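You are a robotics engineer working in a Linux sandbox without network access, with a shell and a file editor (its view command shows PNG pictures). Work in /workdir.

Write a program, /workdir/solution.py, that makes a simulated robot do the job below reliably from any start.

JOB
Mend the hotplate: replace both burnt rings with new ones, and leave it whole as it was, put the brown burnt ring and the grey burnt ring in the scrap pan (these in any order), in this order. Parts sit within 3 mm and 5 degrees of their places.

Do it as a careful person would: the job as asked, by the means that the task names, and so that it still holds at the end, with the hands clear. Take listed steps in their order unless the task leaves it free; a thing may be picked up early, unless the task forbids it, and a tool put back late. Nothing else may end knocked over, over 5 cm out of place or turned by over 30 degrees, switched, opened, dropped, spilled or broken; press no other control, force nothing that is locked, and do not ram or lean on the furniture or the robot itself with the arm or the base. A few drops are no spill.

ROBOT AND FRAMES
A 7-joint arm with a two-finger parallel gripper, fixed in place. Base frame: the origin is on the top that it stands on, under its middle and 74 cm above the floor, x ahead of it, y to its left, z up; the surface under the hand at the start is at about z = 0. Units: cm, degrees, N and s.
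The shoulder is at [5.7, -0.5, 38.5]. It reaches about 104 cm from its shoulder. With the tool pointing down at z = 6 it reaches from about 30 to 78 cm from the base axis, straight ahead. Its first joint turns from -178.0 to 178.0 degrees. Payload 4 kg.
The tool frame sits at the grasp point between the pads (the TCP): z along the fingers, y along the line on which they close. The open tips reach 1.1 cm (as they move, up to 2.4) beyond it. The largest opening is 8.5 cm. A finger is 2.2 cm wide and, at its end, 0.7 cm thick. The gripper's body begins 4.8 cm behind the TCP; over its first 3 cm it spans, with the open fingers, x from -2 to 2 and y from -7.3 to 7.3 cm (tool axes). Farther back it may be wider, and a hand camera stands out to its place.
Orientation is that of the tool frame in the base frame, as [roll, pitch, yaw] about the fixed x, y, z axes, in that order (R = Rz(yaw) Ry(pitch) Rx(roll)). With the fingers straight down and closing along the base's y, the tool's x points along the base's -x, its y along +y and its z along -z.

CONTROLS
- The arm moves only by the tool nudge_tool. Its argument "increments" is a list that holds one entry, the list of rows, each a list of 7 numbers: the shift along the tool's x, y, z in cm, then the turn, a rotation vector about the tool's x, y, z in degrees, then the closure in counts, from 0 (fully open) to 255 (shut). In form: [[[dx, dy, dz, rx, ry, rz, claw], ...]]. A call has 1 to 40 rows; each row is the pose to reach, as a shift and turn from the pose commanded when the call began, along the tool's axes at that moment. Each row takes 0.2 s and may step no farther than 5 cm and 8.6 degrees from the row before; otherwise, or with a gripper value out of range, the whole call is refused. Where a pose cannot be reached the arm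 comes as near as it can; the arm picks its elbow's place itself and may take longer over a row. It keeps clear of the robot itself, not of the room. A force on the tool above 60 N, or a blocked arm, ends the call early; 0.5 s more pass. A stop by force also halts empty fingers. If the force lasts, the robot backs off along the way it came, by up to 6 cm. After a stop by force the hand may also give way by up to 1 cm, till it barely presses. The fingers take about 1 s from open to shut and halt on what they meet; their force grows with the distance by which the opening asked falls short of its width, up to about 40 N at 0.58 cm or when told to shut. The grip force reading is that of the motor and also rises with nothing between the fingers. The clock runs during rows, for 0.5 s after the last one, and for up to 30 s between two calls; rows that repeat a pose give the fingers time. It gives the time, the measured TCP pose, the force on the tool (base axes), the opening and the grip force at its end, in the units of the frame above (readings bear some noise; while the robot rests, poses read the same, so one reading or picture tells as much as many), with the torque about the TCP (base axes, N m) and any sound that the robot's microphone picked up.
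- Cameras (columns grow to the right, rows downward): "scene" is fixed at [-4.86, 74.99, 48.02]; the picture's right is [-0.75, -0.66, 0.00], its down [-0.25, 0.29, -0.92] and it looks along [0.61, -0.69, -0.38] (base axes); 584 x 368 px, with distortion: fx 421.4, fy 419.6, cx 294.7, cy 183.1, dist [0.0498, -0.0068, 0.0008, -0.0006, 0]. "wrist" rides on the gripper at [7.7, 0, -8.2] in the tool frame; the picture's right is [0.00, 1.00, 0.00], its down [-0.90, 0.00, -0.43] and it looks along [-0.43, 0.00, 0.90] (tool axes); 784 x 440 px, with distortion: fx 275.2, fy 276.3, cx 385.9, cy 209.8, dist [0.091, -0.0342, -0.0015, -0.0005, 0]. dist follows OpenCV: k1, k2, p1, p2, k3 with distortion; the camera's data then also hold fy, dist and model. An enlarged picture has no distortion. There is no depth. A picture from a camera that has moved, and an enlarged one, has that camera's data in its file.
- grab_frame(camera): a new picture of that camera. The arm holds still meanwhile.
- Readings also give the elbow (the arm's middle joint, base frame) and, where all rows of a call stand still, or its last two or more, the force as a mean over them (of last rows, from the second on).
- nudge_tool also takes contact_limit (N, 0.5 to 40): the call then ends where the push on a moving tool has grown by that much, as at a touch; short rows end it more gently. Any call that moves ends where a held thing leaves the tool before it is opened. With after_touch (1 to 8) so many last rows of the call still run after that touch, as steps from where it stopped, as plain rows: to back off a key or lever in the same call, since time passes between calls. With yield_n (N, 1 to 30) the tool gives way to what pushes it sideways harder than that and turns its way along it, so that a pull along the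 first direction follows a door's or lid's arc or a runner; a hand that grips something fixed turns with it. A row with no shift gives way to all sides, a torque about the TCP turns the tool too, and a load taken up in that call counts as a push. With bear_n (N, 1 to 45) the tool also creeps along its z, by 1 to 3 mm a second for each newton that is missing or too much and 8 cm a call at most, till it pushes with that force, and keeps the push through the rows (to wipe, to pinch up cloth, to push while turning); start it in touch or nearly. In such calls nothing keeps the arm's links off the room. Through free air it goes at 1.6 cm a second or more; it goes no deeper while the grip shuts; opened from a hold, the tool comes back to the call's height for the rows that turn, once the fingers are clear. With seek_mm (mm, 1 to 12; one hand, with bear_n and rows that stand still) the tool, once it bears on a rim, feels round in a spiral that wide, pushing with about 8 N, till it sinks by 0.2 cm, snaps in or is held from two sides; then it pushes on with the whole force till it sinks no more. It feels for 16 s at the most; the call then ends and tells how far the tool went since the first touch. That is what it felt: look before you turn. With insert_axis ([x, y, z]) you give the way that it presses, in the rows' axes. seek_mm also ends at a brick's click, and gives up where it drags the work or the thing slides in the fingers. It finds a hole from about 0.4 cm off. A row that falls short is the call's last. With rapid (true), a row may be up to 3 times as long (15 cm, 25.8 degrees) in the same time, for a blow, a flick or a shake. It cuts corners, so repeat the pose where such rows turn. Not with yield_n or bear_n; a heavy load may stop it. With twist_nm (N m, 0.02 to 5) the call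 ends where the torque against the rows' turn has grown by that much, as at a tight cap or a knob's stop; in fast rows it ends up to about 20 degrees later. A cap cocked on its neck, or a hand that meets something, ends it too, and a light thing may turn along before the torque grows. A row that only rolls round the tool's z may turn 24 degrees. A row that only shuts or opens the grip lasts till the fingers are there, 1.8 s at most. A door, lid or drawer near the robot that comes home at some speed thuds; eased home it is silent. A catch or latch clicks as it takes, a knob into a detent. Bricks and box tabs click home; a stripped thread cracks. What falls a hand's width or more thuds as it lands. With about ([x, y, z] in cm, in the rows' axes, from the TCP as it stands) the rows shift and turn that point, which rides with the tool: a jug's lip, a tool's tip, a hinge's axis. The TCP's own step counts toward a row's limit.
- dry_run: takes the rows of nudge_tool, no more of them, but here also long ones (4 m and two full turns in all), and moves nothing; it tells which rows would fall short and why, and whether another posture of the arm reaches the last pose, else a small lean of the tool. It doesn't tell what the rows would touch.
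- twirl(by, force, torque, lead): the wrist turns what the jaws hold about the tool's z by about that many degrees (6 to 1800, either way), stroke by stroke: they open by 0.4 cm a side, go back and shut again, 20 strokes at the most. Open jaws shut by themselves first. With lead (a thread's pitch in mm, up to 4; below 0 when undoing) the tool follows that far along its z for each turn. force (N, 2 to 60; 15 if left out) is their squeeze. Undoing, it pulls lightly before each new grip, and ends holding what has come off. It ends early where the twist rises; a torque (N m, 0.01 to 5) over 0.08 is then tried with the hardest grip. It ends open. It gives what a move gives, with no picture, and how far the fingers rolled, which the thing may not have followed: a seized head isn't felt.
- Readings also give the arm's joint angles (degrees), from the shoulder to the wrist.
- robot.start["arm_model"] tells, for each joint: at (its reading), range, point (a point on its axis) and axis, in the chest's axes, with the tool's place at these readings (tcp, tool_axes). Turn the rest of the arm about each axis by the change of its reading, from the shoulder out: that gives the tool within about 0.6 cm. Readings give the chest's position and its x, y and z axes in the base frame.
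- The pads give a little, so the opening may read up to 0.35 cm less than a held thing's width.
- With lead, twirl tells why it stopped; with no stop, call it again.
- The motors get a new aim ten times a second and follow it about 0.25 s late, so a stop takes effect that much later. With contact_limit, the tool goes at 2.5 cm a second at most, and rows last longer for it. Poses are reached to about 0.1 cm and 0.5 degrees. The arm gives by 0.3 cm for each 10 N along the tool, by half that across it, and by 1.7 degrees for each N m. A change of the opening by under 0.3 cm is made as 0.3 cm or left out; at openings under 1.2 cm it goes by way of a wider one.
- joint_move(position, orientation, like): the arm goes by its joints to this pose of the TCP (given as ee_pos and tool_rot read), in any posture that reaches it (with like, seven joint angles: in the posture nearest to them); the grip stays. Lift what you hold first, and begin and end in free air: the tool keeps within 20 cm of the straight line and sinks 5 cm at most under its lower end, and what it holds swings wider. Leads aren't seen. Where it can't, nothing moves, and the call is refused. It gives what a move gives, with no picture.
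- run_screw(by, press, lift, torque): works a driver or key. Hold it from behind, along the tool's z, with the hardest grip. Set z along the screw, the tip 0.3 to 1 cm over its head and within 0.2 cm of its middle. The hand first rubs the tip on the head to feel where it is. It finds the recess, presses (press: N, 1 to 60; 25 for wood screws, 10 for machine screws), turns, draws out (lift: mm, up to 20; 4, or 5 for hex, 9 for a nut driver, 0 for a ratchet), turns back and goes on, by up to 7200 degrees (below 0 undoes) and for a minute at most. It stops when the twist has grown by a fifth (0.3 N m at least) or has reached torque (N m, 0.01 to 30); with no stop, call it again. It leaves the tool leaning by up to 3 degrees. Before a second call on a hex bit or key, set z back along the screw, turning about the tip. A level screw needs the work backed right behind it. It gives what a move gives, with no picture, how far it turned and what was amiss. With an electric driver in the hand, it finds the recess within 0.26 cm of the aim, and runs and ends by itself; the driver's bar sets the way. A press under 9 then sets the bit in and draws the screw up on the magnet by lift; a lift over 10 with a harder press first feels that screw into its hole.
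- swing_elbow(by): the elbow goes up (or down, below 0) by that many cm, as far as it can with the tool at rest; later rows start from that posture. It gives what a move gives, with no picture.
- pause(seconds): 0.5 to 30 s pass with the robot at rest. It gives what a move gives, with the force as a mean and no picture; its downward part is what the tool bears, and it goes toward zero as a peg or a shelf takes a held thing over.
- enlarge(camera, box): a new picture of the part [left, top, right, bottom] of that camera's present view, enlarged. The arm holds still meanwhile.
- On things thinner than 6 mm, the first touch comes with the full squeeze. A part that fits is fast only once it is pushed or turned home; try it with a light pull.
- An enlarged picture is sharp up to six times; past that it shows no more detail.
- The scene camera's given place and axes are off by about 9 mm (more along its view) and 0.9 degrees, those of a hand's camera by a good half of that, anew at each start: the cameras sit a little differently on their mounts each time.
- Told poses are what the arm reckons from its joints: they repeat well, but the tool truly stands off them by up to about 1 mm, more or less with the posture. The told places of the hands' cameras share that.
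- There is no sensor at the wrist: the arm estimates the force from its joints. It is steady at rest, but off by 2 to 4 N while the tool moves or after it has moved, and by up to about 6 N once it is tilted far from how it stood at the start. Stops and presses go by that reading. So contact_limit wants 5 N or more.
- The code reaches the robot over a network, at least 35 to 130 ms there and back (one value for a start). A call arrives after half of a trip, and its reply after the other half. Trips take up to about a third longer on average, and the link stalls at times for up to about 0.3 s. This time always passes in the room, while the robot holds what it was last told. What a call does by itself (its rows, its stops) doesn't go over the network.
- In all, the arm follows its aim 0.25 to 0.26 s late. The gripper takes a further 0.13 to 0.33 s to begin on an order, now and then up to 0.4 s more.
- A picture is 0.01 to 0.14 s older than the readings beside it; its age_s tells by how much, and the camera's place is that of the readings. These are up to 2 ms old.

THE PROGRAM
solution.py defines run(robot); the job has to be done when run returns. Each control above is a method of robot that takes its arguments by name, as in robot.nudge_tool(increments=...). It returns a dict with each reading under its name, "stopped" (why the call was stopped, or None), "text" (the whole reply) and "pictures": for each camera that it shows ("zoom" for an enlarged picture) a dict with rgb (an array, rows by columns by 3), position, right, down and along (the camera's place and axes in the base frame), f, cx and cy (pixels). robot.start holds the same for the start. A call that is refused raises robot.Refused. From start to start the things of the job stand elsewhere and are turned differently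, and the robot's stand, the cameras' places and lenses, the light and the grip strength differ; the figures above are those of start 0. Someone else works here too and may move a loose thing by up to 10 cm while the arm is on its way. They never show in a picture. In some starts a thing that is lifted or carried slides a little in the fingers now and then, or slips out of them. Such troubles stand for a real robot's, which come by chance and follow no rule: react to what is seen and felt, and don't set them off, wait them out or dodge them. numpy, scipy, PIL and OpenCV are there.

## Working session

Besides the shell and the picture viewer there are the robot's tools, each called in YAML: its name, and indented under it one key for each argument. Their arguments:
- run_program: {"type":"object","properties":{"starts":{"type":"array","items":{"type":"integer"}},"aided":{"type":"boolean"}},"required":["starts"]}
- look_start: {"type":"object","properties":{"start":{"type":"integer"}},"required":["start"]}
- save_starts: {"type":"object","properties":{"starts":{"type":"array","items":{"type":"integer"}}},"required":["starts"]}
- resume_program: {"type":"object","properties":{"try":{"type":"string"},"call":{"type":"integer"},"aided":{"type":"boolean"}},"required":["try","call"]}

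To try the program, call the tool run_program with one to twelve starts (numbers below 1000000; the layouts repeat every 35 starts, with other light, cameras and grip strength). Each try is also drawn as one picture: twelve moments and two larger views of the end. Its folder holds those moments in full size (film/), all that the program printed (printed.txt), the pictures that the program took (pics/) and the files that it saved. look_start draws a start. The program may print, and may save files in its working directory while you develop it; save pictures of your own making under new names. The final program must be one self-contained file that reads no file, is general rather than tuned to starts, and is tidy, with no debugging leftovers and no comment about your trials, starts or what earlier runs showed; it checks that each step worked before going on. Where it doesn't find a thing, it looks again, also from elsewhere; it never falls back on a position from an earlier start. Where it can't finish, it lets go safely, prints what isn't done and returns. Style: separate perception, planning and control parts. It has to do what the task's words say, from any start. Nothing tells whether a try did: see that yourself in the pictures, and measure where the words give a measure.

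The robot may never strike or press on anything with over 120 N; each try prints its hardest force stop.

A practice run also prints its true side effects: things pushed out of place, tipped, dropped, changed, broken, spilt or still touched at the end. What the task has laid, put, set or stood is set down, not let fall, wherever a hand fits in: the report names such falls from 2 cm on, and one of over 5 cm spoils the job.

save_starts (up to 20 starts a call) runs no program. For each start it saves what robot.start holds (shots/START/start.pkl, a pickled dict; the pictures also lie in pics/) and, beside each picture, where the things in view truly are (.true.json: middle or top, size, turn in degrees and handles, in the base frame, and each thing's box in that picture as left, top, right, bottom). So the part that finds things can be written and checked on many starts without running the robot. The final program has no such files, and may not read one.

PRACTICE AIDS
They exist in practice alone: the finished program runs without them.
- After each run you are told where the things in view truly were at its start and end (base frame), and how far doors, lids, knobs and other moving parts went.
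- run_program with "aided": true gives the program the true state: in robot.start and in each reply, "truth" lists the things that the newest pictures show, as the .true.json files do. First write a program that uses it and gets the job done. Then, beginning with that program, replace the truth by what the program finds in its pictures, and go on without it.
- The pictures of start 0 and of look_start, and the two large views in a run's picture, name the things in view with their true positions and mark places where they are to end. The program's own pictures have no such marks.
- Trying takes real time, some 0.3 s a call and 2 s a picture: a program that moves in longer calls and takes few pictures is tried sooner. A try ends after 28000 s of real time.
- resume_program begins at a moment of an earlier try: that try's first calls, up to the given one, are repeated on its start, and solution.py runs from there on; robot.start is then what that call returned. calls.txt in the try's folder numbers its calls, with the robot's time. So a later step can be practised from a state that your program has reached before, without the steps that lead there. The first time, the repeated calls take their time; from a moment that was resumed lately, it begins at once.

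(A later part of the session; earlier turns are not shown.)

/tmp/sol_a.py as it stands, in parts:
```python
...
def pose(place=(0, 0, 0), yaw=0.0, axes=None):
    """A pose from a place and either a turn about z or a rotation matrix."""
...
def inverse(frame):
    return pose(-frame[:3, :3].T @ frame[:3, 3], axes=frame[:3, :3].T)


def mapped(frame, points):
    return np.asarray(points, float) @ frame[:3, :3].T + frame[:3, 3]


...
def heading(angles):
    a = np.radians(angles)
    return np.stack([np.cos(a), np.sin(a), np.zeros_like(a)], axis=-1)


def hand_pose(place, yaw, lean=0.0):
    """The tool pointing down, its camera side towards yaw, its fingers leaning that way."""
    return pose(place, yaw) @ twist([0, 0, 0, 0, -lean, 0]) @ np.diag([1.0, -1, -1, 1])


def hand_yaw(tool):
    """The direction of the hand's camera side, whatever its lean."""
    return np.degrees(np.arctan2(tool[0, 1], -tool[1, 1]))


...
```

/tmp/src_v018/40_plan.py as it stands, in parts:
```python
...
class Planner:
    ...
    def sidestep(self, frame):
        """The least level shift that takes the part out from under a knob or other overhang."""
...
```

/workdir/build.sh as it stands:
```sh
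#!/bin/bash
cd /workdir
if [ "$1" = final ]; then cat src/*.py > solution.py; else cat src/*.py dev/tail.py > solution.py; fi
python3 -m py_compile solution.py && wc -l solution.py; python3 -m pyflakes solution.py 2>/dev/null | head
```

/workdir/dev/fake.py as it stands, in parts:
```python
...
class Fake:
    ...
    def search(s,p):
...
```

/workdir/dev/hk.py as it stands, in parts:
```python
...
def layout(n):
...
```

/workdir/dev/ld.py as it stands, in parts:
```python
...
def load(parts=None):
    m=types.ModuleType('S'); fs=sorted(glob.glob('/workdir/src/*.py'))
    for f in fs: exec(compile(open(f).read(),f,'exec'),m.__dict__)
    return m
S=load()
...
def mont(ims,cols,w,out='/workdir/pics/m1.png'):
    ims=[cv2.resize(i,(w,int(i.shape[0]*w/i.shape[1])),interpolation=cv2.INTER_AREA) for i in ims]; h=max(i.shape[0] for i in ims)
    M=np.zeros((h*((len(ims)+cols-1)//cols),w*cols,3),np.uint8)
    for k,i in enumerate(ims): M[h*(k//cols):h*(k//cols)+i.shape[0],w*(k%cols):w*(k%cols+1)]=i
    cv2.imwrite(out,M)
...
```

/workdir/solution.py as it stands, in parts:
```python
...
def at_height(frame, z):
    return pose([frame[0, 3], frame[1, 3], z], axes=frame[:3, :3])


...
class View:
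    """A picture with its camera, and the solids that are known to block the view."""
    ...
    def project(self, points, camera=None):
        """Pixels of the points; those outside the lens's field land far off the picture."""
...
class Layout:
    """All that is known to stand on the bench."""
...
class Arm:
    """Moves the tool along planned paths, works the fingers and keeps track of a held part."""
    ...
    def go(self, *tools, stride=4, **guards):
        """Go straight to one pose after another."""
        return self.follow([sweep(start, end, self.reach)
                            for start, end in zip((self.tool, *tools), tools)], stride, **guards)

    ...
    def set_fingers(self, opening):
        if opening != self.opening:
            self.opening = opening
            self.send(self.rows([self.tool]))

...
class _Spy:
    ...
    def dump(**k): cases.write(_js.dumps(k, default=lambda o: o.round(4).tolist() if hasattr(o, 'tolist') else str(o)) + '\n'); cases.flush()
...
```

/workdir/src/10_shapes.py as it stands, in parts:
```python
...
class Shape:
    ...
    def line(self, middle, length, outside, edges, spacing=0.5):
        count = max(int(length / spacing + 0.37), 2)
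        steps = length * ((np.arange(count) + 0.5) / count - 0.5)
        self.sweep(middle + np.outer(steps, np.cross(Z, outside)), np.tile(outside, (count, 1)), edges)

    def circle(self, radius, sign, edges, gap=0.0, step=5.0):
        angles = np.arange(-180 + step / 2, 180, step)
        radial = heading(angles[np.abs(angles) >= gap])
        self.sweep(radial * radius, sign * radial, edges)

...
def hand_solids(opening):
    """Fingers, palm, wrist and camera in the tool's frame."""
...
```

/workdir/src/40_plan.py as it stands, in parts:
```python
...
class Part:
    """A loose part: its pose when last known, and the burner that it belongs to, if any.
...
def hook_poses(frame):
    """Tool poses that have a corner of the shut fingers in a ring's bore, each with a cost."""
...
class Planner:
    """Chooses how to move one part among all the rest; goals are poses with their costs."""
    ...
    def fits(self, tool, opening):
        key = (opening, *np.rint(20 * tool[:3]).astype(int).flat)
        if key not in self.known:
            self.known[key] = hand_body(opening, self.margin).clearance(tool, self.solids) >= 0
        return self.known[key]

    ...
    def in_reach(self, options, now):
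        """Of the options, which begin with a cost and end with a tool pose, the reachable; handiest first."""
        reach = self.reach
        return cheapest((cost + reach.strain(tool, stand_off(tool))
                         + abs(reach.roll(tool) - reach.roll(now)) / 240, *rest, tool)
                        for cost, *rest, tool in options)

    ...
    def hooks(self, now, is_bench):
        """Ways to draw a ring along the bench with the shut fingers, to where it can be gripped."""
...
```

run_program:
  starts: [45]
  aided: true

```text
start 45: the program ran to its end; ended at 471 s after 333 calls; force stops 0; side effects: none; picture: runs/022_start45/film.png
truly, at the start (base frame, cm): new flame ring middle [32.6, 33.5, 0.8], turned -39.0 degrees; burner cap middle [45.0, 17.0, 11.7], turned 180.0 degrees; pan grate middle [45.0, 17.0, 11.3], turned 180.0 degrees; new flame ring middle [20.0, 32.7, 0.8], turned -170.0 degrees; burner cap middle [25.0, 17.0, 11.7], turned 180.0 degrees; pan grate middle [25.0, 17.0, 11.3], turned 180.0 degrees; burnt ring middle [45.0, 17.0, 10.7], turned 180.0 degrees; burnt ring middle [25.0, 17.0, 10.7], turned 180.0 degrees; scrap top [72.5, 22.6, 0.4], turned -177.0 degrees; salvaged hotplate middle [35.0, 16.0, 5.6], turned 180.0 degrees; leaflet middle [39.9, -17.3, 13.3], turned 174.0 degrees; salvaged hotplate left knob middle [45.0, 29.1, 4.5], turned to 0.0 degrees (shut 0.0, open 90.0)
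truly, at the end (base frame, cm): new flame ring middle [45.0, 17.0, 10.7], turned 179.0 degrees; burner cap middle [45.0, 17.0, 11.7], turned 176.0 degrees; pan grate middle [45.1, 17.1, 11.3], turned 180.0 degrees; new flame ring middle [25.0, 17.0, 10.7], turned -179.0 degrees; burner cap middle [24.9, 16.9, 11.7], turned 180.0 degrees; pan grate middle [25.0, 17.0, 11.3], turned 180.0 degrees; burnt ring middle [68.6, 22.4, 1.2], turned 168.0 degrees; burnt ring middle [75.4, 22.8, 1.2], turned 93.0 degrees; scrap top [72.5, 22.6, 0.4], turned -177.0 degrees; scrap pan middle [72.5, 22.6, 1.5], turned -177.0 degrees; salvaged hotplate left knob middle [45.0, 29.1, 4.5], turned to 0.0 degrees (shut 0.0, open 90.0)
truly, parts that move: salvaged hotplate left knob turns from 0 (shut) to 90 (open) degrees: 0 at the start, 0 to 0 on the way, 0 at the end; salvaged hotplate right knob turns from 0 (shut) to 90 (open) degrees: 0 at the start, 0 to 0 on the way, 0 at the end
the grate slipped out of the fingers; trying again
The hotplate is mended and both burnt rings are in the scrap pan.
```

```bash
cd /workdir; ./build.sh; python3 dev/sum.py 022 | cut -c1-250; grep -E "GRIP.*grate|SEE.*grate" runs/022_start45/log.txt | cut -c1-150; grep -m1 -A14 "PLAN grate" runs/022_start45/log.txt | cut -c1-140;  grep -E "^PLAN|PRINT|LOOK" /tmp/fake_13:4.txt | sed -n '12,26p' | cut -c1-170; grep -c . /tmp/mc3.txt; grep -o "H[TF]\| D " /tmp/mc3.txt | sort | uniq -c
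```

```text
2253 solution.py
022_start45 g-6 {GRIP#44} c0 b0_ n-10 c10 g-6 g-6 * {#159 found} g-6 c-10 b10_ n-10 c-10 g-6 b10 b0 OK
 SEE#37 grate True (45.05 17.19 8.50 y89.9 t0.0) err(0.05 0.19 -0.05 y-0.1) true[45.0, 17.0, 11.3] t0
 GRIP#44 grate change [ 0.22  0.1  -0.03  0.02 -2.31  0.32] err(0.12 0.24 -0.02 y-0.7) true[25.1, 17.0, 16.0] t2
 SEE#49 grate True (25.07 17.21 9.40 y45.2 t0.0) err(0.07 0.21 -0.05 y0.2) true[25.0, 17.0, 12.2] t0
 SEE#127 grate True (25.06 17.25 9.40 y45.2 t0.0) err(0.06 0.25 -0.05 y0.2) true[25.0, 17.0, 12.2] t0
 GRIP#134 grate change [ 0.  0. -0. -0. -0. -0.] err(0.06 0.12 0.08 y0.3) true[45.1, 17.2, 14.9] t1
 SEE#139 grate True (45.15 17.29 8.50 y89.9 t0.0) err(0.05 0.19 -0.05 y-0.1) true[45.1, 17.1, 11.3] t0
 SEE#144 grate True (25.15 17.18 8.50 y89.9 t0.0) err(0.15 0.18 -0.05 y-0.1) true[25.0, 17.0, 11.3] t0
 SEE#176 grate True (25.10 17.11 8.50 y89.7 t0.0) err(0.10 0.21 -0.05 y-0.3) true[25.0, 16.9, 11.3] t0
 GRIP#183 grate change [ 0. -0.  0. -0. -0. -0.] err(0.08 0.04 0.02 y0.3) true[45.0, 17.1, 16.0] t0
 SEE#188 grate True (45.10 17.18 9.40 y44.5 t0.0) err(0.20 0.08 -0.05 y-0.5) true[44.9, 17.1, 12.2] t0
 SEE#261 grate True (45.10 17.14 9.40 y44.6 t0.0) err(0.20 0.04 -0.05 y-0.4) true[44.9, 17.1, 12.2] t0
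 GRIP#268 grate change [-0. -0. -0. -0. -0. -0.] err(0.07 0.06 -0.03 y-0.2) true[25.0, 17.1, 15.1] t1
 SEE#273 grate True (25.15 17.19 8.50 y89.7 t0.0) err(0.15 0.19 -0.05 y-0.3) true[25.0, 17.0, 11.3] t0
PLAN grate from (45.10 17.14 8.50 y89.9 t0.0) yaw 135 lean -6 roll 87 open 5.5 direct goal (25.10 17.16 9.40 y44.9 t0.0)
  #34 n1 t48 30.88 31.87 30.94 | 179.9 -15.2 120.4 F -1 0 2 w5.52 q -9 44 -83 106 37 61 36  
  #36 n10 t51 44.54 17.59 24.39 | 179.9 6.0 134.6 F 1 1 1 w5.52 q -14 48 -72 106 56 70 56  
     fit (45.07 17.19 8.52 y89.9 t0.3) s0.98 v0.95
     fit (45.05 17.19 8.50 y89.9 t0.0) s0.98 v0.95
 SEE#37 grate True (45.05 17.19 8.50 y89.9 t0.0) err(0.05 0.19 -0.05 y-0.1) true[45.0, 17.0, 11.3] t0
  #38 n5 t53 44.92 17.41 19.41 | 180.0 6.1 135.1 F 1 1 2 w5.52 q -12 52 -68 108 62 66 53  
  #39 n8 t55 44.85 17.37 15.63 | 180.0 6.1 135.1 F 1 2 2 w5.52 q -10 56 -64 110 67 62 49  
  #40 n1 t57 44.86 17.33 15.61 | 180.0 6.1 135.1 F 2 -0 3 w3.19 q -10 56 -64 110 67 62 49  
  #41 n6 t58 44.90 17.42 19.45 | 180.0 6.1 135.1 F 2 1 -5 w3.19 q -12 52 -68 108 62 66 53  
  #43 n19 t63 25.13 17.43 20.33 | -179.9 6.2 89.8 F 1 0 -2 w3.17 q 1 34 -64 131 46 49 -7  
     fit (25.23 17.42 12.93 y44.7 t1.4) s0.62 v0.68
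     fit (25.21 17.53 13.33 y44.6 t3.2) s0.50 v0.66
     fit (25.22 17.12 13.23 y44.3 t2.4) s0.85 v0.64
     fit (25.17 18.03 13.45 y44.3 t8.9) s0.52 v0.72
PLAN grate from (40.28 -16.28 9.40 y90.0 t0.0) yaw 45 lean 0 roll 50 open 5.5 direct goal (54.42 -30.42 8.50 y45.0 t0.0)
PLAN grate from (40.28 -16.28 8.50 y45.0 t0.0) yaw -0 lean 0 roll 5 open 5.5 direct goal (54.42 -30.42 9.40 y0.0 t0.0)
PLAN cap from (40.28 -16.28 10.90 y45.0 t0.0) yaw -45 lean 0 roll -40 open 7.4 direct goal (39.43 -22.50 8.50 y45.0 t0.0)
PLAN burnt ring from (40.28 -16.28 9.90 y45.0 t0.0) yaw -75 lean 20 roll -85 open 7.0 bench goal (73.51 -25.47 0.00 y45.0 t0.0) [2.5s]
PLAN new ring from (33.30 10.00 0.00 y-111.0 t0.0) yaw 99 lean 0 roll 59 open 7.0 direct goal (40.28 -16.28 9.90 y45.0 t0.0)
PLAN cap from (39.43 -10.06 8.50 y45.0 t0.0) yaw -75 lean 0 roll -78 open 6.6 direct goal (40.28 -16.28 10.90 y45.0 t0.0)
PLAN grate from (54.42 -30.42 9.40 y0.0 t0.0) yaw -45 lean 0 roll -33 open 5.5 direct goal (40.28 -16.28 8.50 y45.0 t0.0)
PLAN burnt ring from (73.51 -25.47 0.00 y45.0 t0.0) yaw -75 lean 38 roll -89 open 7.0 direct goal (83.49 -43.81 0.40 y143.0 t0.0) [0.8s]
PRINT the fingers did not get hold of the burnt ring; trying again
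PLAN burnt ring from (61.66 -41.48 0.00 y27.9 t0.0) none
PLAN burnt ring from (68.76 -20.10 0.00 y45.0 t0.0) yaw -105 lean 38 roll -124 open 7.0 direct goal (83.49 -43.81 0.40 y143.0 t0.0) [1.1s]
PLAN burnt ring from (61.66 -41.48 0.00 y27.9 t0.0) none
PLAN burnt ring from (61.66 -41.48 0.00 y27.9 t0.0) TIGHT none
LOOKOUT -27 True
PLAN burnt ring from (61.66 -41.48 0.00 y27.9 t0.0) none
140
      4  D 
```

```bash
cd /workdir; cp solution.py /tmp/sol_b.py; timeout 500 python3 dev/fake.py 13:4 | cut -c1-260; (SOL=/tmp/sol_b.py nice python3 dev/fake.py $(for s in 5 6 7 8 9 10 11 12; do for n in $(seq 0 34); do echo $n:$s; done; done) > /tmp/mc4.txt 2>&1 &)
```

```text
13:4 cpu 172 t 372 g0 * g0 * g0 c0 b10_ * n-10 c0 g0 g0 c0 b-20_ n0 c0 g0 b38 M b-NONE b38 b-NONE b-NONE b-NONE b-NONE HF D b-NONE b-NONE b-NONE b-NONE HF D b-NONE b-NONE b-NONE b-NONE HF [PRINT Stopped because the burnt ring cannot be reached. Not done: the b
```

run_program:
  starts: [51,65,48,54,55,85,74,84]
  aided: true

```text
start 51: the program ran to its end; ended at 442 s after 310 calls; force stops 0; side effects: none; picture: runs/023_start51/film.png
truly, at the start (base frame, cm): new flame ring middle [67.9, -34.5, 0.8], turned -66.0 degrees; burner cap middle [40.0, -17.0, 11.7], turned 0.0 degrees; pan grate middle [40.0, -17.0, 11.3], turned 0.0 degrees; new flame ring middle [94.8, -20.7, 0.8], turned -13.0 degrees; burner cap middle [60.0, -17.0, 11.7], turned 0.0 degrees; pan grate middle [60.0, -17.0, 11.3], turned 0.0 degrees; burnt ring middle [40.0, -17.0, 10.7], turned 0.0 degrees; burnt ring middle [60.0, -17.0, 10.7], turned 0.0 degrees; scrap top [18.5, -27.5, 0.4], turned 1.0 degrees; salvaged hotplate middle [50.0, -16.0, 5.6], turned 0.0 degrees; salvaged hotplate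 left knob middle [40.0, -29.1, 4.5], turned to 0.0 degrees (shut 0.0, open 90.0); salvaged hotplate right knob middle [60.0, -29.1, 4.5], turned to 0.0 degrees (shut 0.0, open 90.0)
truly, at the end (base frame, cm): new flame ring middle [40.1, -17.1, 10.7], turned 0.0 degrees; burner cap middle [40.0, -17.1, 11.7], turned 0.0 degrees; pan grate middle [40.1, -17.0, 11.3], turned 0.0 degrees; new flame ring middle [60.1, -17.1, 10.7], turned 0.0 degrees; burner cap middle [60.1, -17.1, 11.7], turned 0.0 degrees; pan grate middle [60.0, -17.0, 11.3], turned -1.0 degrees; burnt ring middle [21.2, -27.4, 1.2], turned -28.0 degrees; burnt ring middle [14.9, -27.6, 1.2], turned -45.0 degrees; scrap top [18.5, -27.5, 0.4], turned 1.0 degrees; scrap pan middle [18.5, -27.5, 1.5], turned 1.0 degrees; salvaged hotplate left knob middle [40.0, -29.1, 4.5], turned to 0.0 degrees (shut 0.0, open 90.0)
truly, parts that move: salvaged hotplate left knob turns from 0 (shut) to 90 (open) degrees: 0 at the start, 0 to 0 on the way, 0 at the end; salvaged hotplate right knob turns from 0 (shut) to 90 (open) degrees: 0 at the start, 0 to 0 on the way, 0 at the end
The hotplate is mended and both burnt rings are in the scrap pan.

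start 65: the program ran to its end; ended at 558 s after 381 calls; force stops 0; side effects: none; picture: runs/023_start65/film.png
truly, at the start (base frame, cm): new flame ring middle [15.8, 24.3, 0.8], turned 89.0 degrees; burner cap middle [55.0, 12.0, 11.7], turned 180.0 degrees; pan grate middle [55.0, 12.0, 11.3], turned 180.0 degrees; new flame ring middle [18.0, 16.4, 0.8], turned 99.0 degrees; burner cap middle [35.0, 12.0, 11.7], turned 180.0 degrees; pan grate middle [35.0, 12.0, 11.3], turned 180.0 degrees; burnt ring middle [55.0, 12.0, 10.7], turned 180.0 degrees; burnt ring middle [35.0, 12.0, 10.7], turned 180.0 degrees; scrap top [77.3, 22.8, 0.4], turned -159.0 degrees; salvaged hotplate right knob middle [35.0, 24.1, 4.5], turned to 0.0 degrees (shut 0.0, open 90.0); salvaged hotplate left knob middle [55.0, 24.1, 4.5], turned to 0.0 degrees (shut 0.0, open 90.0); salvaged hotplate middle [45.0, 11.0, 5.6], turned 180.0 degrees
truly, at the end (base frame, cm): new flame ring middle [54.9, 11.9, 10.7], turned -179.0 degrees; burner cap middle [54.9, 12.0, 11.7], turned -180.0 degrees; pan grate middle [54.9, 12.1, 11.3], turned 180.0 degrees; new flame ring middle [35.0, 12.0, 10.7], turned 179.0 degrees; burner cap middle [34.9, 12.0, 11.7], turned -179.0 degrees; pan grate middle [34.9, 12.0, 11.3], turned 180.0 degrees; burnt ring middle [80.1, 23.8, 1.2], turned 156.0 degrees; burnt ring middle [74.0, 21.5, 1.2], turned -141.0 degrees; scrap top [77.3, 22.8, 0.4], turned -159.0 degrees; scrap pan middle [77.3, 22.8, 1.5], turned -159.0 degrees; salvaged hotplate left knob middle [55.0, 24.1, 4.5], turned to 0.0 degrees (shut 0.0, open 90.0)
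truly, parts that move: salvaged hotplate right knob turns from 0 (shut) to 90 (open) degrees: 0 at the start, 0 to 0 on the way, 0 at the end; salvaged hotplate left knob turns from 0 (shut) to 90 (open) degrees: 0 at the start, 0 to 0 on the way, 0 at the end
the grate slipped out of the fingers; trying again
the fingers did not get hold of the burnt ring; trying again
The hotplate is mended and both burnt rings are in the scrap pan.

start 48: the program ran to its end; ended at 494 s after 361 calls; force stops 0; side effects: none; picture: runs/023_start48/film.png
truly, at the start (base frame, cm): new flame ring middle [33.3, 10.0, 0.8], turned -21.0 degrees; burner cap middle [54.4, -30.4, 11.7], turned 135.0 degrees; pan grate middle [54.4, -30.4, 11.3], turned 135.0 degrees; new flame ring middle [47.9, -1.1, 0.8], turned -55.0 degrees; burner cap middle [40.3, -16.3, 11.7], turned 135.0 degrees; pan grate middle [40.3, -16.3, 11.3], turned 135.0 degrees; burnt ring middle [54.4, -30.4, 10.7], turned 135.0 degrees; burnt ring middle [40.3, -16.3, 10.7], turned 135.0 degrees; scrap top [79.8, -41.1, 0.4], turned 143.0 degrees; salvaged hotplate right knob middle [48.9, -7.7, 4.5], turned to 0.0 degrees (shut 0.0, open 90.0)
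truly, at the end (base frame, cm): new flame ring middle [40.3, -16.3, 10.7], turned 134.0 degrees; burner cap middle [54.5, -30.5, 11.7], turned 135.0 degrees; pan grate middle [54.5, -30.5, 11.3], turned 135.0 degrees; new flame ring middle [54.5, -30.5, 10.7], turned 135.0 degrees; burner cap middle [40.3, -16.3, 11.7], turned 135.0 degrees; pan grate middle [40.3, -16.3, 11.3], turned 135.0 degrees; burnt ring middle [77.4, -39.3, 1.2], turned 68.0 degrees; burnt ring middle [82.8, -43.3, 1.2], turned 173.0 degrees; scrap top [79.8, -41.1, 0.4], turned 143.0 degrees; scrap pan middle [79.8, -41.1, 1.5], turned 143.0 degrees; salvaged hotplate left knob middle [63.0, -21.8, 4.5], turned to 0.0 degrees (shut 0.0, open 90.0); salvaged hotplate middle [46.7, -24.0, 5.6], turned 135.0 degrees
truly, parts that move: salvaged hotplate right knob turns from 0 (shut) to 90 (open) degrees: 0 at the start, 0 to 0 on the way, 0 at the end; salvaged hotplate left knob turns from 0 (shut) to 90 (open) degrees: 0 at the start, 0 to 0 on the way, 0 at the end
the new ring slipped out of the fingers; trying again
The hotplate is mended and both burnt rings are in the scrap pan.

start 54: the program ran to its end; ended at 421 s after 292 calls; force stops 0; side effects: none; picture: runs/023_start54/film.png
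truly, at the start (base frame, cm): new flame ring middle [84.1, -25.9, 0.8], turned 103.0 degrees; burner cap middle [40.0, -17.0, 11.7], turned 0.0 degrees; pan grate middle [40.0, -17.0, 11.3], turned 0.0 degrees; new flame ring middle [68.0, -33.6, 0.8], turned 102.0 degrees; burner cap middle [60.0, -17.0, 11.7], turned 0.0 degrees; pan grate middle [60.0, -17.0, 11.3], turned 0.0 degrees; burnt ring middle [40.0, -17.0, 10.7], turned 0.0 degrees; burnt ring middle [60.0, -17.0, 10.7], turned 0.0 degrees; scrap top [13.1, -24.2, 0.4], turned -25.0 degrees; salvaged hotplate left knob middle [40.0, -29.1, 4.5], turned to -0.0 degrees (shut 0.0, open 90.0); salvaged hotplate middle [50.0, -16.0, 5.6], turned 0.0 degrees; scrap pan middle [13.1, -24.2, 1.5], turned -25.0 degrees; salvaged hotplate right knob middle [60.0, -29.1, 4.5], turned to 0.0 degrees (shut 0.0, open 90.0)
truly, at the end (base frame, cm): new flame ring middle [60.0, -17.0, 10.7], turned 0.0 degrees; burner cap middle [39.9, -17.0, 11.7], turned 1.0 degrees; pan grate middle [40.0, -17.0, 11.3], turned 0.0 degrees; new flame ring middle [39.9, -17.0, 10.7], turned 0.0 degrees; burner cap middle [60.0, -17.0, 11.7], turned 0.0 degrees; pan grate middle [60.0, -17.0, 11.3], turned 0.0 degrees; burnt ring middle [15.9, -25.4, 1.2], turned -55.0 degrees; burnt ring middle [9.5, -22.7, 1.2], turned -14.0 degrees; scrap top [13.1, -24.2, 0.4], turned -25.0 degrees; scrap pan middle [13.1, -24.2, 1.5], turned -25.0 degrees; salvaged hotplate left knob middle [40.0, -29.1, 4.5], turned to 0.0 degrees (shut 0.0, open 90.0)
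truly, parts that move: salvaged hotplate left knob turns from 0 (shut) to 90 (open) degrees: -0 at the start, -0 to -0 on the way, 0 at the end; salvaged hotplate right knob turns from 0 (shut) to 90 (open) degrees: 0 at the start, 0 to 0 on the way, 0 at the end
The hotplate is mended and both burnt rings are in the scrap pan.

start 55: the program ran to its end; ended at 498 s after 357 calls; force stops 0; side effects: none; picture: runs/023_start55/film.png
truly, at the start (base frame, cm): new flame ring middle [71.8, -19.1, 0.8], turned -136.0 degrees; burner cap middle [35.0, -12.0, 11.7], turned 0.0 degrees; pan grate middle [35.0, -12.0, 11.3], turned 0.0 degrees; new flame ring middle [72.6, -30.4, 0.8], turned -7.0 degrees; burner cap middle [55.0, -12.0, 11.7], turned 0.0 degrees; pan grate middle [55.0, -12.0, 11.3], turned 0.0 degrees; burnt ring middle [35.0, -12.0, 10.7], turned 0.0 degrees; burnt ring middle [55.0, -12.0, 10.7], turned 0.0 degrees; scrap top [10.4, -25.9, 0.4], turned 14.0 degrees; salvaged hotplate left knob middle [35.0, -24.1, 4.5], turned to 0.0 degrees (shut 0.0, open 90.0); salvaged hotplate right knob middle [55.0, -24.1, 4.5], turned to 0.0 degrees (shut 0.0, open 90.0); salvaged hotplate middle [45.0, -11.0, 5.6], turned 0.0 degrees
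truly, at the end (base frame, cm): new flame ring middle [35.0, -12.1, 10.7], turned 0.0 degrees; burner cap middle [35.0, -12.1, 11.7], turned 0.0 degrees; pan grate middle [35.0, -12.0, 11.3], turned -1.0 degrees; new flame ring middle [55.0, -12.0, 10.7], turned 1.0 degrees; burner cap middle [55.1, -11.9, 11.7], turned 0.0 degrees; pan grate middle [55.1, -12.0, 11.3], turned 0.0 degrees; burnt ring middle [7.6, -26.6, 1.2], turned -91.0 degrees; burnt ring middle [14.0, -25.0, 1.2], turned -91.0 degrees; scrap top [10.4, -25.9, 0.4], turned 14.0 degrees; scrap pan middle [10.4, -25.9, 1.5], turned 14.0 degrees; salvaged hotplate left knob middle [35.0, -24.1, 4.5], turned to 0.0 degrees (shut 0.0, open 90.0)
truly, parts that move: salvaged hotplate left knob turns from 0 (shut) to 90 (open) degrees: 0 at the start, 0 to 0 on the way, 0 at the end; salvaged hotplate right knob turns from 0 (shut) to 90 (open) degrees: 0 at the start, 0 to 0 on the way, 0 at the end
the grate slipped out of the fingers; trying again
the burnt ring slipped out of the fingers; trying again
The hotplate is mended and both burnt rings are in the scrap pan.

start 85: the program ran to its end; ended at 655 s after 439 calls; force stops 0; side effects: none; picture: runs/023_start85/film.png
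truly, at the start (base frame, cm): new flame ring middle [30.2, 23.2, 0.8], turned -48.0 degrees; burner cap middle [50.0, 7.0, 11.7], turned 180.0 degrees; pan grate middle [50.0, 7.0, 11.3], turned 180.0 degrees; new flame ring middle [14.0, 23.3, 0.8], turned -32.0 degrees; burner cap middle [30.0, 7.0, 11.7], turned 180.0 degrees; pan grate middle [30.0, 7.0, 11.3], turned 180.0 degrees; burnt ring middle [50.0, 7.0, 10.7], turned 180.0 degrees; burnt ring middle [30.0, 7.0, 10.7], turned 180.0 degrees; scrap top [75.9, 11.7, 0.4], turned 144.0 degrees; salvaged hotplate left knob middle [50.0, 19.1, 4.5], turned to 0.0 degrees (shut 0.0, open 90.0); salvaged hotplate right knob middle [30.0, 19.1, 4.5], turned to 0.0 degrees (shut 0.0, open 90.0); salvaged hotplate middle [40.0, 6.0, 5.6], turned 180.0 degrees
truly, at the end (base frame, cm): new flame ring middle [50.1, 7.0, 10.7], turned 179.0 degrees; burner cap middle [50.1, 6.9, 11.7], turned -175.0 degrees; pan grate middle [50.1, 7.0, 11.3], turned 180.0 degrees; new flame ring middle [30.0, 7.0, 10.7], turned 180.0 degrees; burner cap middle [30.0, 6.9, 11.7], turned -178.0 degrees; pan grate middle [30.0, 7.0, 11.3], turned -180.0 degrees; burnt ring middle [72.9, 13.9, 1.2], turned 143.0 degrees; burnt ring middle [78.4, 10.0, 1.2], turned 103.0 degrees; scrap top [75.9, 11.7, 0.4], turned 144.0 degrees; scrap pan middle [75.9, 11.7, 1.5], turned 144.0 degrees; salvaged hotplate left knob middle [50.0, 19.1, 4.5], turned to 0.0 degrees (shut 0.0, open 90.0)
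truly, parts that move: salvaged hotplate left knob turns from 0 (shut) to 90 (open) degrees: 0 at the start, 0 to 0 on the way, 0 at the end; salvaged hotplate right knob turns from 0 (shut) to 90 (open) degrees: 0 at the start, 0 to 0 on the way, 0 at the end
the burnt ring slipped out of the fingers; trying again
the burnt ring slipped out of the fingers; trying again
the grate slipped out of the fingers; trying again
the new ring slipped out of the fingers; trying again
The hotplate is mended and both burnt rings are in the scrap pan.

start 74: the program ran to its end; ended at 433 s after 301 calls; force stops 0; side effects: none; picture: runs/023_start74/film.png
truly, at the start (base frame, cm): new flame ring middle [33.4, 18.6, 0.8], turned 70.0 degrees; burner cap middle [55.0, 2.0, 11.7], turned -180.0 degrees; pan grate middle [55.0, 2.0, 11.3], turned -180.0 degrees; new flame ring middle [14.9, 17.5, 0.8], turned -24.0 degrees; burner cap middle [35.0, 2.0, 11.7], turned -180.0 degrees; pan grate middle [35.0, 2.0, 11.3], turned -180.0 degrees; burnt ring middle [55.0, 2.0, 10.7], turned -180.0 degrees; burnt ring middle [35.0, 2.0, 10.7], turned -180.0 degrees; scrap top [76.9, 4.3, 0.4], turned -178.0 degrees; salvaged hotplate right knob middle [35.0, 14.1, 4.5], turned to 0.0 degrees (shut 0.0, open 90.0); salvaged hotplate left knob middle [55.0, 14.1, 4.5], turned to 0.0 degrees (shut 0.0, open 90.0); salvaged hotplate middle [45.0, 1.0, 5.6], turned -180.0 degrees
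truly, at the end (base frame, cm): new flame ring middle [55.1, 2.0, 10.7], turned -179.0 degrees; burner cap middle [55.0, 2.1, 11.7], turned -180.0 degrees; pan grate middle [55.0, 2.0, 11.3], turned 180.0 degrees; new flame ring middle [35.1, 2.1, 10.7], turned 179.0 degrees; burner cap middle [35.1, 2.0, 11.7], turned 179.0 degrees; pan grate middle [35.0, 2.0, 11.3], turned -180.0 degrees; burnt ring middle [79.9, 4.4, 1.2], turned 166.0 degrees; burnt ring middle [73.1, 4.2, 1.2], turned -103.0 degrees; scrap top [76.9, 4.3, 0.4], turned -178.0 degrees; scrap pan middle [76.9, 4.3, 1.5], turned -178.0 degrees; salvaged hotplate left knob middle [55.0, 14.1, 4.5], turned to 0.0 degrees (shut 0.0, open 90.0); salvaged hotplate middle [45.0, 1.0, 5.6], turned 180.0 degrees
truly, parts that move: salvaged hotplate right knob turns from 0 (shut) to 90 (open) degrees: 0 at the start, 0 to 0 on the way, 0 at the end; salvaged hotplate left knob turns from 0 (shut) to 90 (open) degrees: 0 at the start, 0 to 0 on the way, 0 at the end
The hotplate is mended and both burnt rings are in the scrap pan.

start 84: the program ran to its end; ended at 450 s after 311 calls; force stops 0; side effects: none; picture: runs/023_start84/film.png
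truly, at the start (base frame, cm): new flame ring middle [1.6, 30.2, 0.8], turned 170.0 degrees; burner cap middle [37.5, 47.4, 11.7], turned -135.0 degrees; pan grate middle [37.5, 47.4, 11.3], turned -135.0 degrees; new flame ring middle [-9.6, 23.2, 0.8], turned -104.0 degrees; burner cap middle [23.3, 33.2, 11.7], turned -135.0 degrees; pan grate middle [23.3, 33.2, 11.3], turned -135.0 degrees; burnt ring middle [37.5, 47.4, 10.7], turned -135.0 degrees; burnt ring middle [23.3, 33.2, 10.7], turned -135.0 degrees; scrap top [53.5, 64.1, 0.4], turned -133.0 degrees; salvaged hotplate middle [31.1, 39.6, 5.6], turned -135.0 degrees; leaflet middle [57.0, 28.9, 13.3], turned -143.0 degrees; salvaged hotplate right knob middle [14.8, 41.8, 4.5], turned to 0.0 degrees (shut 0.0, open 90.0); salvaged hotplate left knob middle [28.9, 55.9, 4.5], turned to 0.0 degrees (shut 0.0, open 90.0)
truly, at the end (base frame, cm): new flame ring middle [37.5, 47.4, 10.7], turned -134.0 degrees; burner cap middle [37.5, 47.4, 11.7], turned -135.0 degrees; pan grate middle [37.4, 47.5, 11.3], turned -135.0 degrees; new flame ring middle [23.3, 33.2, 10.7], turned -135.0 degrees; burner cap middle [23.3, 33.3, 11.7], turned -135.0 degrees; pan grate middle [23.3, 33.3, 11.3], turned -135.0 degrees; burnt ring middle [55.5, 66.4, 1.2], turned -178.0 degrees; burnt ring middle [51.5, 62.0, 1.2], turned -13.0 degrees; scrap top [53.5, 64.1, 0.4], turned -133.0 degrees; salvaged hotplate left knob middle [28.9, 55.9, 4.5], turned to 0.0 degrees (shut 0.0, open 90.0); scrap pan middle [53.5, 64.1, 1.5], turned -133.0 degrees; salvaged hotplate middle [31.1, 39.6, 5.6], turned -135.0 degrees; leaflet middle [57.0, 28.9, 13.3], turned -143.0 degrees
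truly, parts that move: salvaged hotplate right knob turns from 0 (shut) to 90 (open) degrees: 0 at the start, 0 to 0 on the way, 0 at the end; salvaged hotplate left knob turns from 0 (shut) to 90 (open) degrees: 0 at the start, 0 to 0 on the way, 0 at the end
The hotplate is mended and both burnt rings are in the scrap pan.
```

```bash
cd /workdir; python3 dev/sum.py 023 | cut -c1-260; grep -E "^PLAN|DRAWN" /tmp/fake_13:4.txt | tail -4 | cut -c1-150; python3 - <<'E'
import sys; sys.path.insert(0,'dev')
from hk import *
import re
l=[l for l in open('/tmp/fake_13:4.txt') if l.startswith('PLAN')][-1]; x,y=map(float,re.search(r'\((\S+) (\S+)',l).groups())
L,R,_=layout(13); p=S.Part(S.BURNT_RING,S.pose([x,y,0],28)); L.parts.append(p); print(S.mapped(S.inverse(L.hotplate),[x,y,0]),R.far)
P=S.Planner(L,R,p,S.TIGHT); now=S.hand_pose([35,-15,46],-20,20)
o=P.in_reach(S.hook_poses(p.pose),now); print(len(o)); t=[(c,T) for c,T in o if P.fits(T,0.)]; print(len(t))
for c,T in t[:8]: print(round(c,1),round(S.hand_yaw(T)),T[:3,2].round(2))
print([h.sidestep.round(1) for h in S.itertools.islice(P.hooks(now,lambda f:1.),4)])
E
wc -l /tmp/mc4.txt; grep -v " OK$" /tmp/mc4.txt | cut -c1-200
```

```text
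023_start48 g0 c0 b10_ n-10 * {#101 found} n-10 c0 g0 g0 c0 b20_ n0 c0 g0 b20w b38 {PAN#316 F} {PAN#324 F} {PAN#332 F} {GRIP#339} {PAN#340 F} {GRIP#347} OK
023_start51 g0 c0 b10_ n10 c0 g0 g0 c0 b10_ n-NONE n38_ n20 c0 g0 b10 b10 OK
023_start54 g0 c0 b0_ n10 c0 g0 g0 c0 b-10_ n30 c0 g0 b0 b-10 OK
023_start55 g0 c0 b10_ n0 {GRIP#94} c0 g0 g0 * {#153 found} g-14 c0 b-10_ n10 c0 g0 b10 * {#301 found} b-10 {GRIP#325} b-10 OK
023_start65 g0 c0 b10_ n-NONE n-10 {GRIP#93} c0 g0 g0 c0 b-10_ n-NONE n10wT c0 g0 * {#262 found} g5 b20 b10 M {#343 found} b10 OK
023_start74 g0 c0 b0_ n-10S c0 g0 g0 c-10 b-10_ n45S c10 g0 b10 b0 OK
023_start84 g0 c0 b20_ n0 c0 g0 g0 c0 b-10_ n-36S [ PUT FAILED [0.7s]] n0 c0 g0 b30 b20 OK
023_start85 g0 c0 b0_ * {#83 found} b0_ * {#115 found} b0_ n-10S c0 g0 g0 * {#213 found} g0 c-20 b-10_ {GRIP#271 e-0.0,0.0,0.3,-3.1} n-NONE n-20_ n-10 * {#316 found} n-10 c-20 g0 b10 b0 OK
PLAN burnt ring from (61.66 -41.48 0.00 y27.9 t0.0) TIGHT none
PLAN burnt ring from (61.66 -41.48 0.00 y27.9 t0.0) none
PLAN burnt ring from (61.66 -41.48 0.00 y27.9 t0.0) TIGHT none
DRAWN False (61.66 -41.48 0.00 y27.9 t0.0) [1.1s]
[ -2.7011479  -22.93854398   0.        ] 73.51376671138414
346
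0
[]
43 /tmp/mc4.txt
14:5 cpu 95 t 258 g0 c0 b20_ n0 c0 g0 g0 * g0 c0 * b-10_ n-30 M n-NONE n-NONE n-NONE n-NONE HF D n-NONE n-NONE n-NONE n-NONE HF D n-NONE n-NONE n-NONE n-NONE HF [PRINT Stopped because the new ring can
```

```bash
cd /workdir; grep -E "^PLAN|DRAWN" /tmp/fake_14:5.txt | tail -2 | cut -c1-150; grep -A32 -m1 "PAN#316" runs/023_start48/log.txt | cut -c1-170 | grep -v "^  #"; grep -B4 -m1 "PAN#316" runs/023_start48/log.txt | cut -c1-170; cat > /tmp/explore.py <<'E'


def run(robot):
    layout = Layout(); arm = Arm(robot, layout)
    import pickle; out = []
    arm.go(at_height(arm.tool, 46))
    for k, (yaw, w) in enumerate(((40, 0.0), (130, 0.0), (85, 0.0))):
        arm.go(hand_pose([22, 43, 30], yaw)); arm.set_fingers(w)
        v = View(robot.start['pictures']['scene']); p = v.project(mapped(arm.tool, [[0, 0, -7]]))[0]
        box = [int(max(p[0] - 130, 0)), int(max(p[1] - 120, 0)), int(min(p[0] + 130, 584)), int(min(p[1] + 120, 368))]
        r = robot.enlarge(camera='scene', box=box); out.append((arm.tool, r['pictures']['zoom']))
    pickle.dump(out, open('hand.pkl', 'wb'))
E
cat src/*.py /tmp/explore.py > solution.py
```

```text
PLAN new ring from (-8.81 14.47 0.00 y166.0 t0.0) TIGHT none
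DRAWN False (-8.81 14.47 0.00 y166.0 t0.0) [0.9s]
 PAN#316 False (79.88 -41.03 0.00 y142.9 t0.0) [([79.8, -41.1, 0.4], 143.0)]
     fit (79.92 -41.04 0.00 y142.9 t0.0) s0.95 v0.89
 PAN#320 True (79.92 -41.04 0.00 y142.9 t0.0) [([79.8, -41.1, 0.4], 143.0)]
     fit (82.85 -43.52 4.12 y82.9 t2.0) s0.98 v0.93
 GRIP#323 burnt ring change [-0.  0. -0. -0. -0. -0.] err(-0.01 0.06 0.03 y-0.0) true[82.9, -43.5, 5.0] t0
     fit (79.89 -40.99 0.00 y142.2 t0.0) s0.90 v0.30
 PAN#324 False (79.92 -41.04 0.00 y142.9 t0.0) [([79.8, -41.1, 0.4], 143.0)]
     fit (79.91 -41.05 0.00 y142.9 t0.0) s0.96 v0.89
 PAN#328 True (79.91 -41.05 0.00 y142.9 t0.0) [([79.8, -41.1, 0.4], 143.0)]
     fit (82.81 -43.39 4.09 y82.8 t1.9) s0.98 v0.93
 GRIP#331 burnt ring change [-0.  0. -0. -0. -0. -0.] err(0.05 0.07 0.09 y-0.2) true[82.8, -43.4, 4.9] t0
     fit (79.90 -40.99 0.00 y142.3 t0.0) s0.96 v0.30
 PAN#332 False (79.91 -41.05 0.00 y142.9 t0.0) [([79.8, -41.1, 0.4], 143.0)]
     fit (79.92 -41.07 0.00 y142.9 t0.0) s0.96 v0.89
 PAN#336 True (79.92 -41.07 0.00 y142.9 t0.0) [([79.8, -41.1, 0.4], 143.0)]
     fit (82.93 -43.44 3.79 y82.7 t3.2) s0.97 v0.92
 GRIP#339 burnt ring change [-0.13  0.08  0.44 -0.   -3.17  0.  ] err(-0.03 0.03 0.09 y-0.3) true[83.0, -43.5, 4.5] t3
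     fit (79.92 -40.98 0.00 y142.3 t0.0) s0.88 v0.30
 PAN#340 False (79.92 -41.07 0.00 y142.9 t0.0) [([79.8, -41.1, 0.4], 143.0)]
     fit (79.93 -41.03 0.00 y143.2 t0.0) s0.98 v0.89
 PAN#344 True (79.93 -41.03 0.00 y143.2 t0.0) [([79.8, -41.1, 0.4], 143.0)]
     fit (82.89 -43.26 3.87 y83.2 t5.2) s0.98 v0.95
 GRIP#347 burnt ring change [-0.03  0.05  0.28 -0.   -5.26  0.  ] err(-0.05 -0.01 0.06 y0.2) true[83.0, -43.3, 4.6] t5
     fit (79.81 -41.10 0.00 y143.7 t0.0) s0.84 v0.35
 PAN#348 True (79.81 -41.10 0.00 y143.7 t0.0) [([79.8, -41.1, 0.4], 143.0)]
  #314 n18 t456 82.15 -42.92 6.82 | 179.9 -38.2 -37.3 F 2 -3 -2 w5.2 q -16 81 38 42 -50 28 11  
     fit (82.72 -43.47 4.09 y82.5 t1.8) s0.98 v0.93
 GRIP#315 burnt ring change [-0.  0. -0. -0. -0. -0.] err(0.03 0.03 0.11 y-0.4) true[82.7, -43.4, 4.9] t0
     fit (79.82 -41.03 0.00 y143.0 t0.0) s0.90 v0.30
 PAN#316 False (79.88 -41.03 0.00 y142.9 t0.0) [([79.8, -41.1, 0.4], 143.0)]
```

run_program:
  starts: [0]
  aided: true

```text
start 0: the program ran to its end; ended at 21 s after 8 calls; force stops 0; side effects: none; picture: runs/024_start0/film.png
truly, at the start (base frame, cm): new flame ring middle [26.1, 27.1, 0.8], turned 51.0 degrees; burner cap middle [60.0, 7.0, 11.7], turned 180.0 degrees; pan grate middle [60.0, 7.0, 11.3], turned 180.0 degrees; new flame ring middle [18.7, 14.7, 0.8], turned -177.0 degrees; burner cap middle [40.0, 7.0, 11.7], turned 180.0 degrees; pan grate middle [40.0, 7.0, 11.3], turned 180.0 degrees; burnt ring middle [60.0, 7.0, 10.7], turned 180.0 degrees; burnt ring middle [40.0, 7.0, 10.7], turned 180.0 degrees; scrap top [82.2, 16.2, 0.4], turned -152.0 degrees; salvaged hotplate middle [50.0, 6.0, 5.6], turned 180.0 degrees; salvaged hotplate left knob middle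 [60.0, 19.1, 4.5], turned to -0.0 degrees (shut 0.0, open 90.0); salvaged hotplate right knob middle [40.0, 19.1, 4.5], turned to 0.0 degrees (shut 0.0, open 90.0); leaflet middle [48.2, -29.6, 13.3], turned 171.0 degrees
truly, at the end (base frame, cm): new flame ring middle [26.1, 27.1, 0.8], turned 51.0 degrees; burner cap middle [60.0, 7.0, 11.7], turned 180.0 degrees; pan grate middle [60.0, 7.0, 11.3], turned 180.0 degrees; new flame ring middle [18.7, 14.7, 0.8], turned -177.0 degrees; burner cap middle [40.0, 7.0, 11.7], turned 180.0 degrees; pan grate middle [40.0, 7.0, 11.3], turned 180.0 degrees; burnt ring middle [60.0, 7.0, 10.7], turned 180.0 degrees; burnt ring middle [40.0, 7.0, 10.7], turned 180.0 degrees; scrap top [82.2, 16.2, 0.4], turned -152.0 degrees; salvaged hotplate right knob middle [40.0, 19.1, 4.5], turned to 0.0 degrees (shut 0.0, open 90.0)
truly, parts that move: salvaged hotplate left knob turns from 0 (shut) to 90 (open) degrees: -0 at the start, -0 to -0 on the way, -0 at the end; salvaged hotplate right knob turns from 0 (shut) to 90 (open) degrees: 0 at the start, 0 to 0 on the way, 0 at the end
```

```bash
cd /workdir; ./build.sh; python3 - <<'E'
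import sys; sys.path.insert(0,'dev')
from ld import *
ims=[]
for T,p in pickle.load(open('runs/024_start0/hand.pkl','rb')):
    v=S.View(p); im=(255*(v.rgb[...,::-1]/255)**.6).astype(np.uint8).copy()
    for s in S.hand_solids(0.0)[12:]:
        if s.is_round:
            for z in(-1,1):
                q=v.project(S.mapped(T@s.frame,s.half[0]*S.heading(np.arange(0,360,15))+z*s.half[2]*S.Z)); cv2.polylines(im,[q.round().astype(np.int32)],True,(0,255,0),1)
        else:
            c=np.array(list(S.itertools.product((-1,1),repeat=3))); q=v.project(S.mapped(T@s.frame,c*s.half)).round().astype(int)
            for i in range(8):
                for j in range(i):
                    if np.abs(c[i]-c[j]).sum()==2: cv2.line(im,tuple(q[i].tolist()),tuple(q[j].tolist()),(0,0,255),1)
    q=v.project(S.mapped(T,[[0,0,2.38]]))[0]; cv2.circle(im,tuple(q.round().astype(int).tolist()),3,(255,0,0),-1)
    ims.append(im)
mont(ims[:2],2,600)
E
```

```text
2253 solution.py
```

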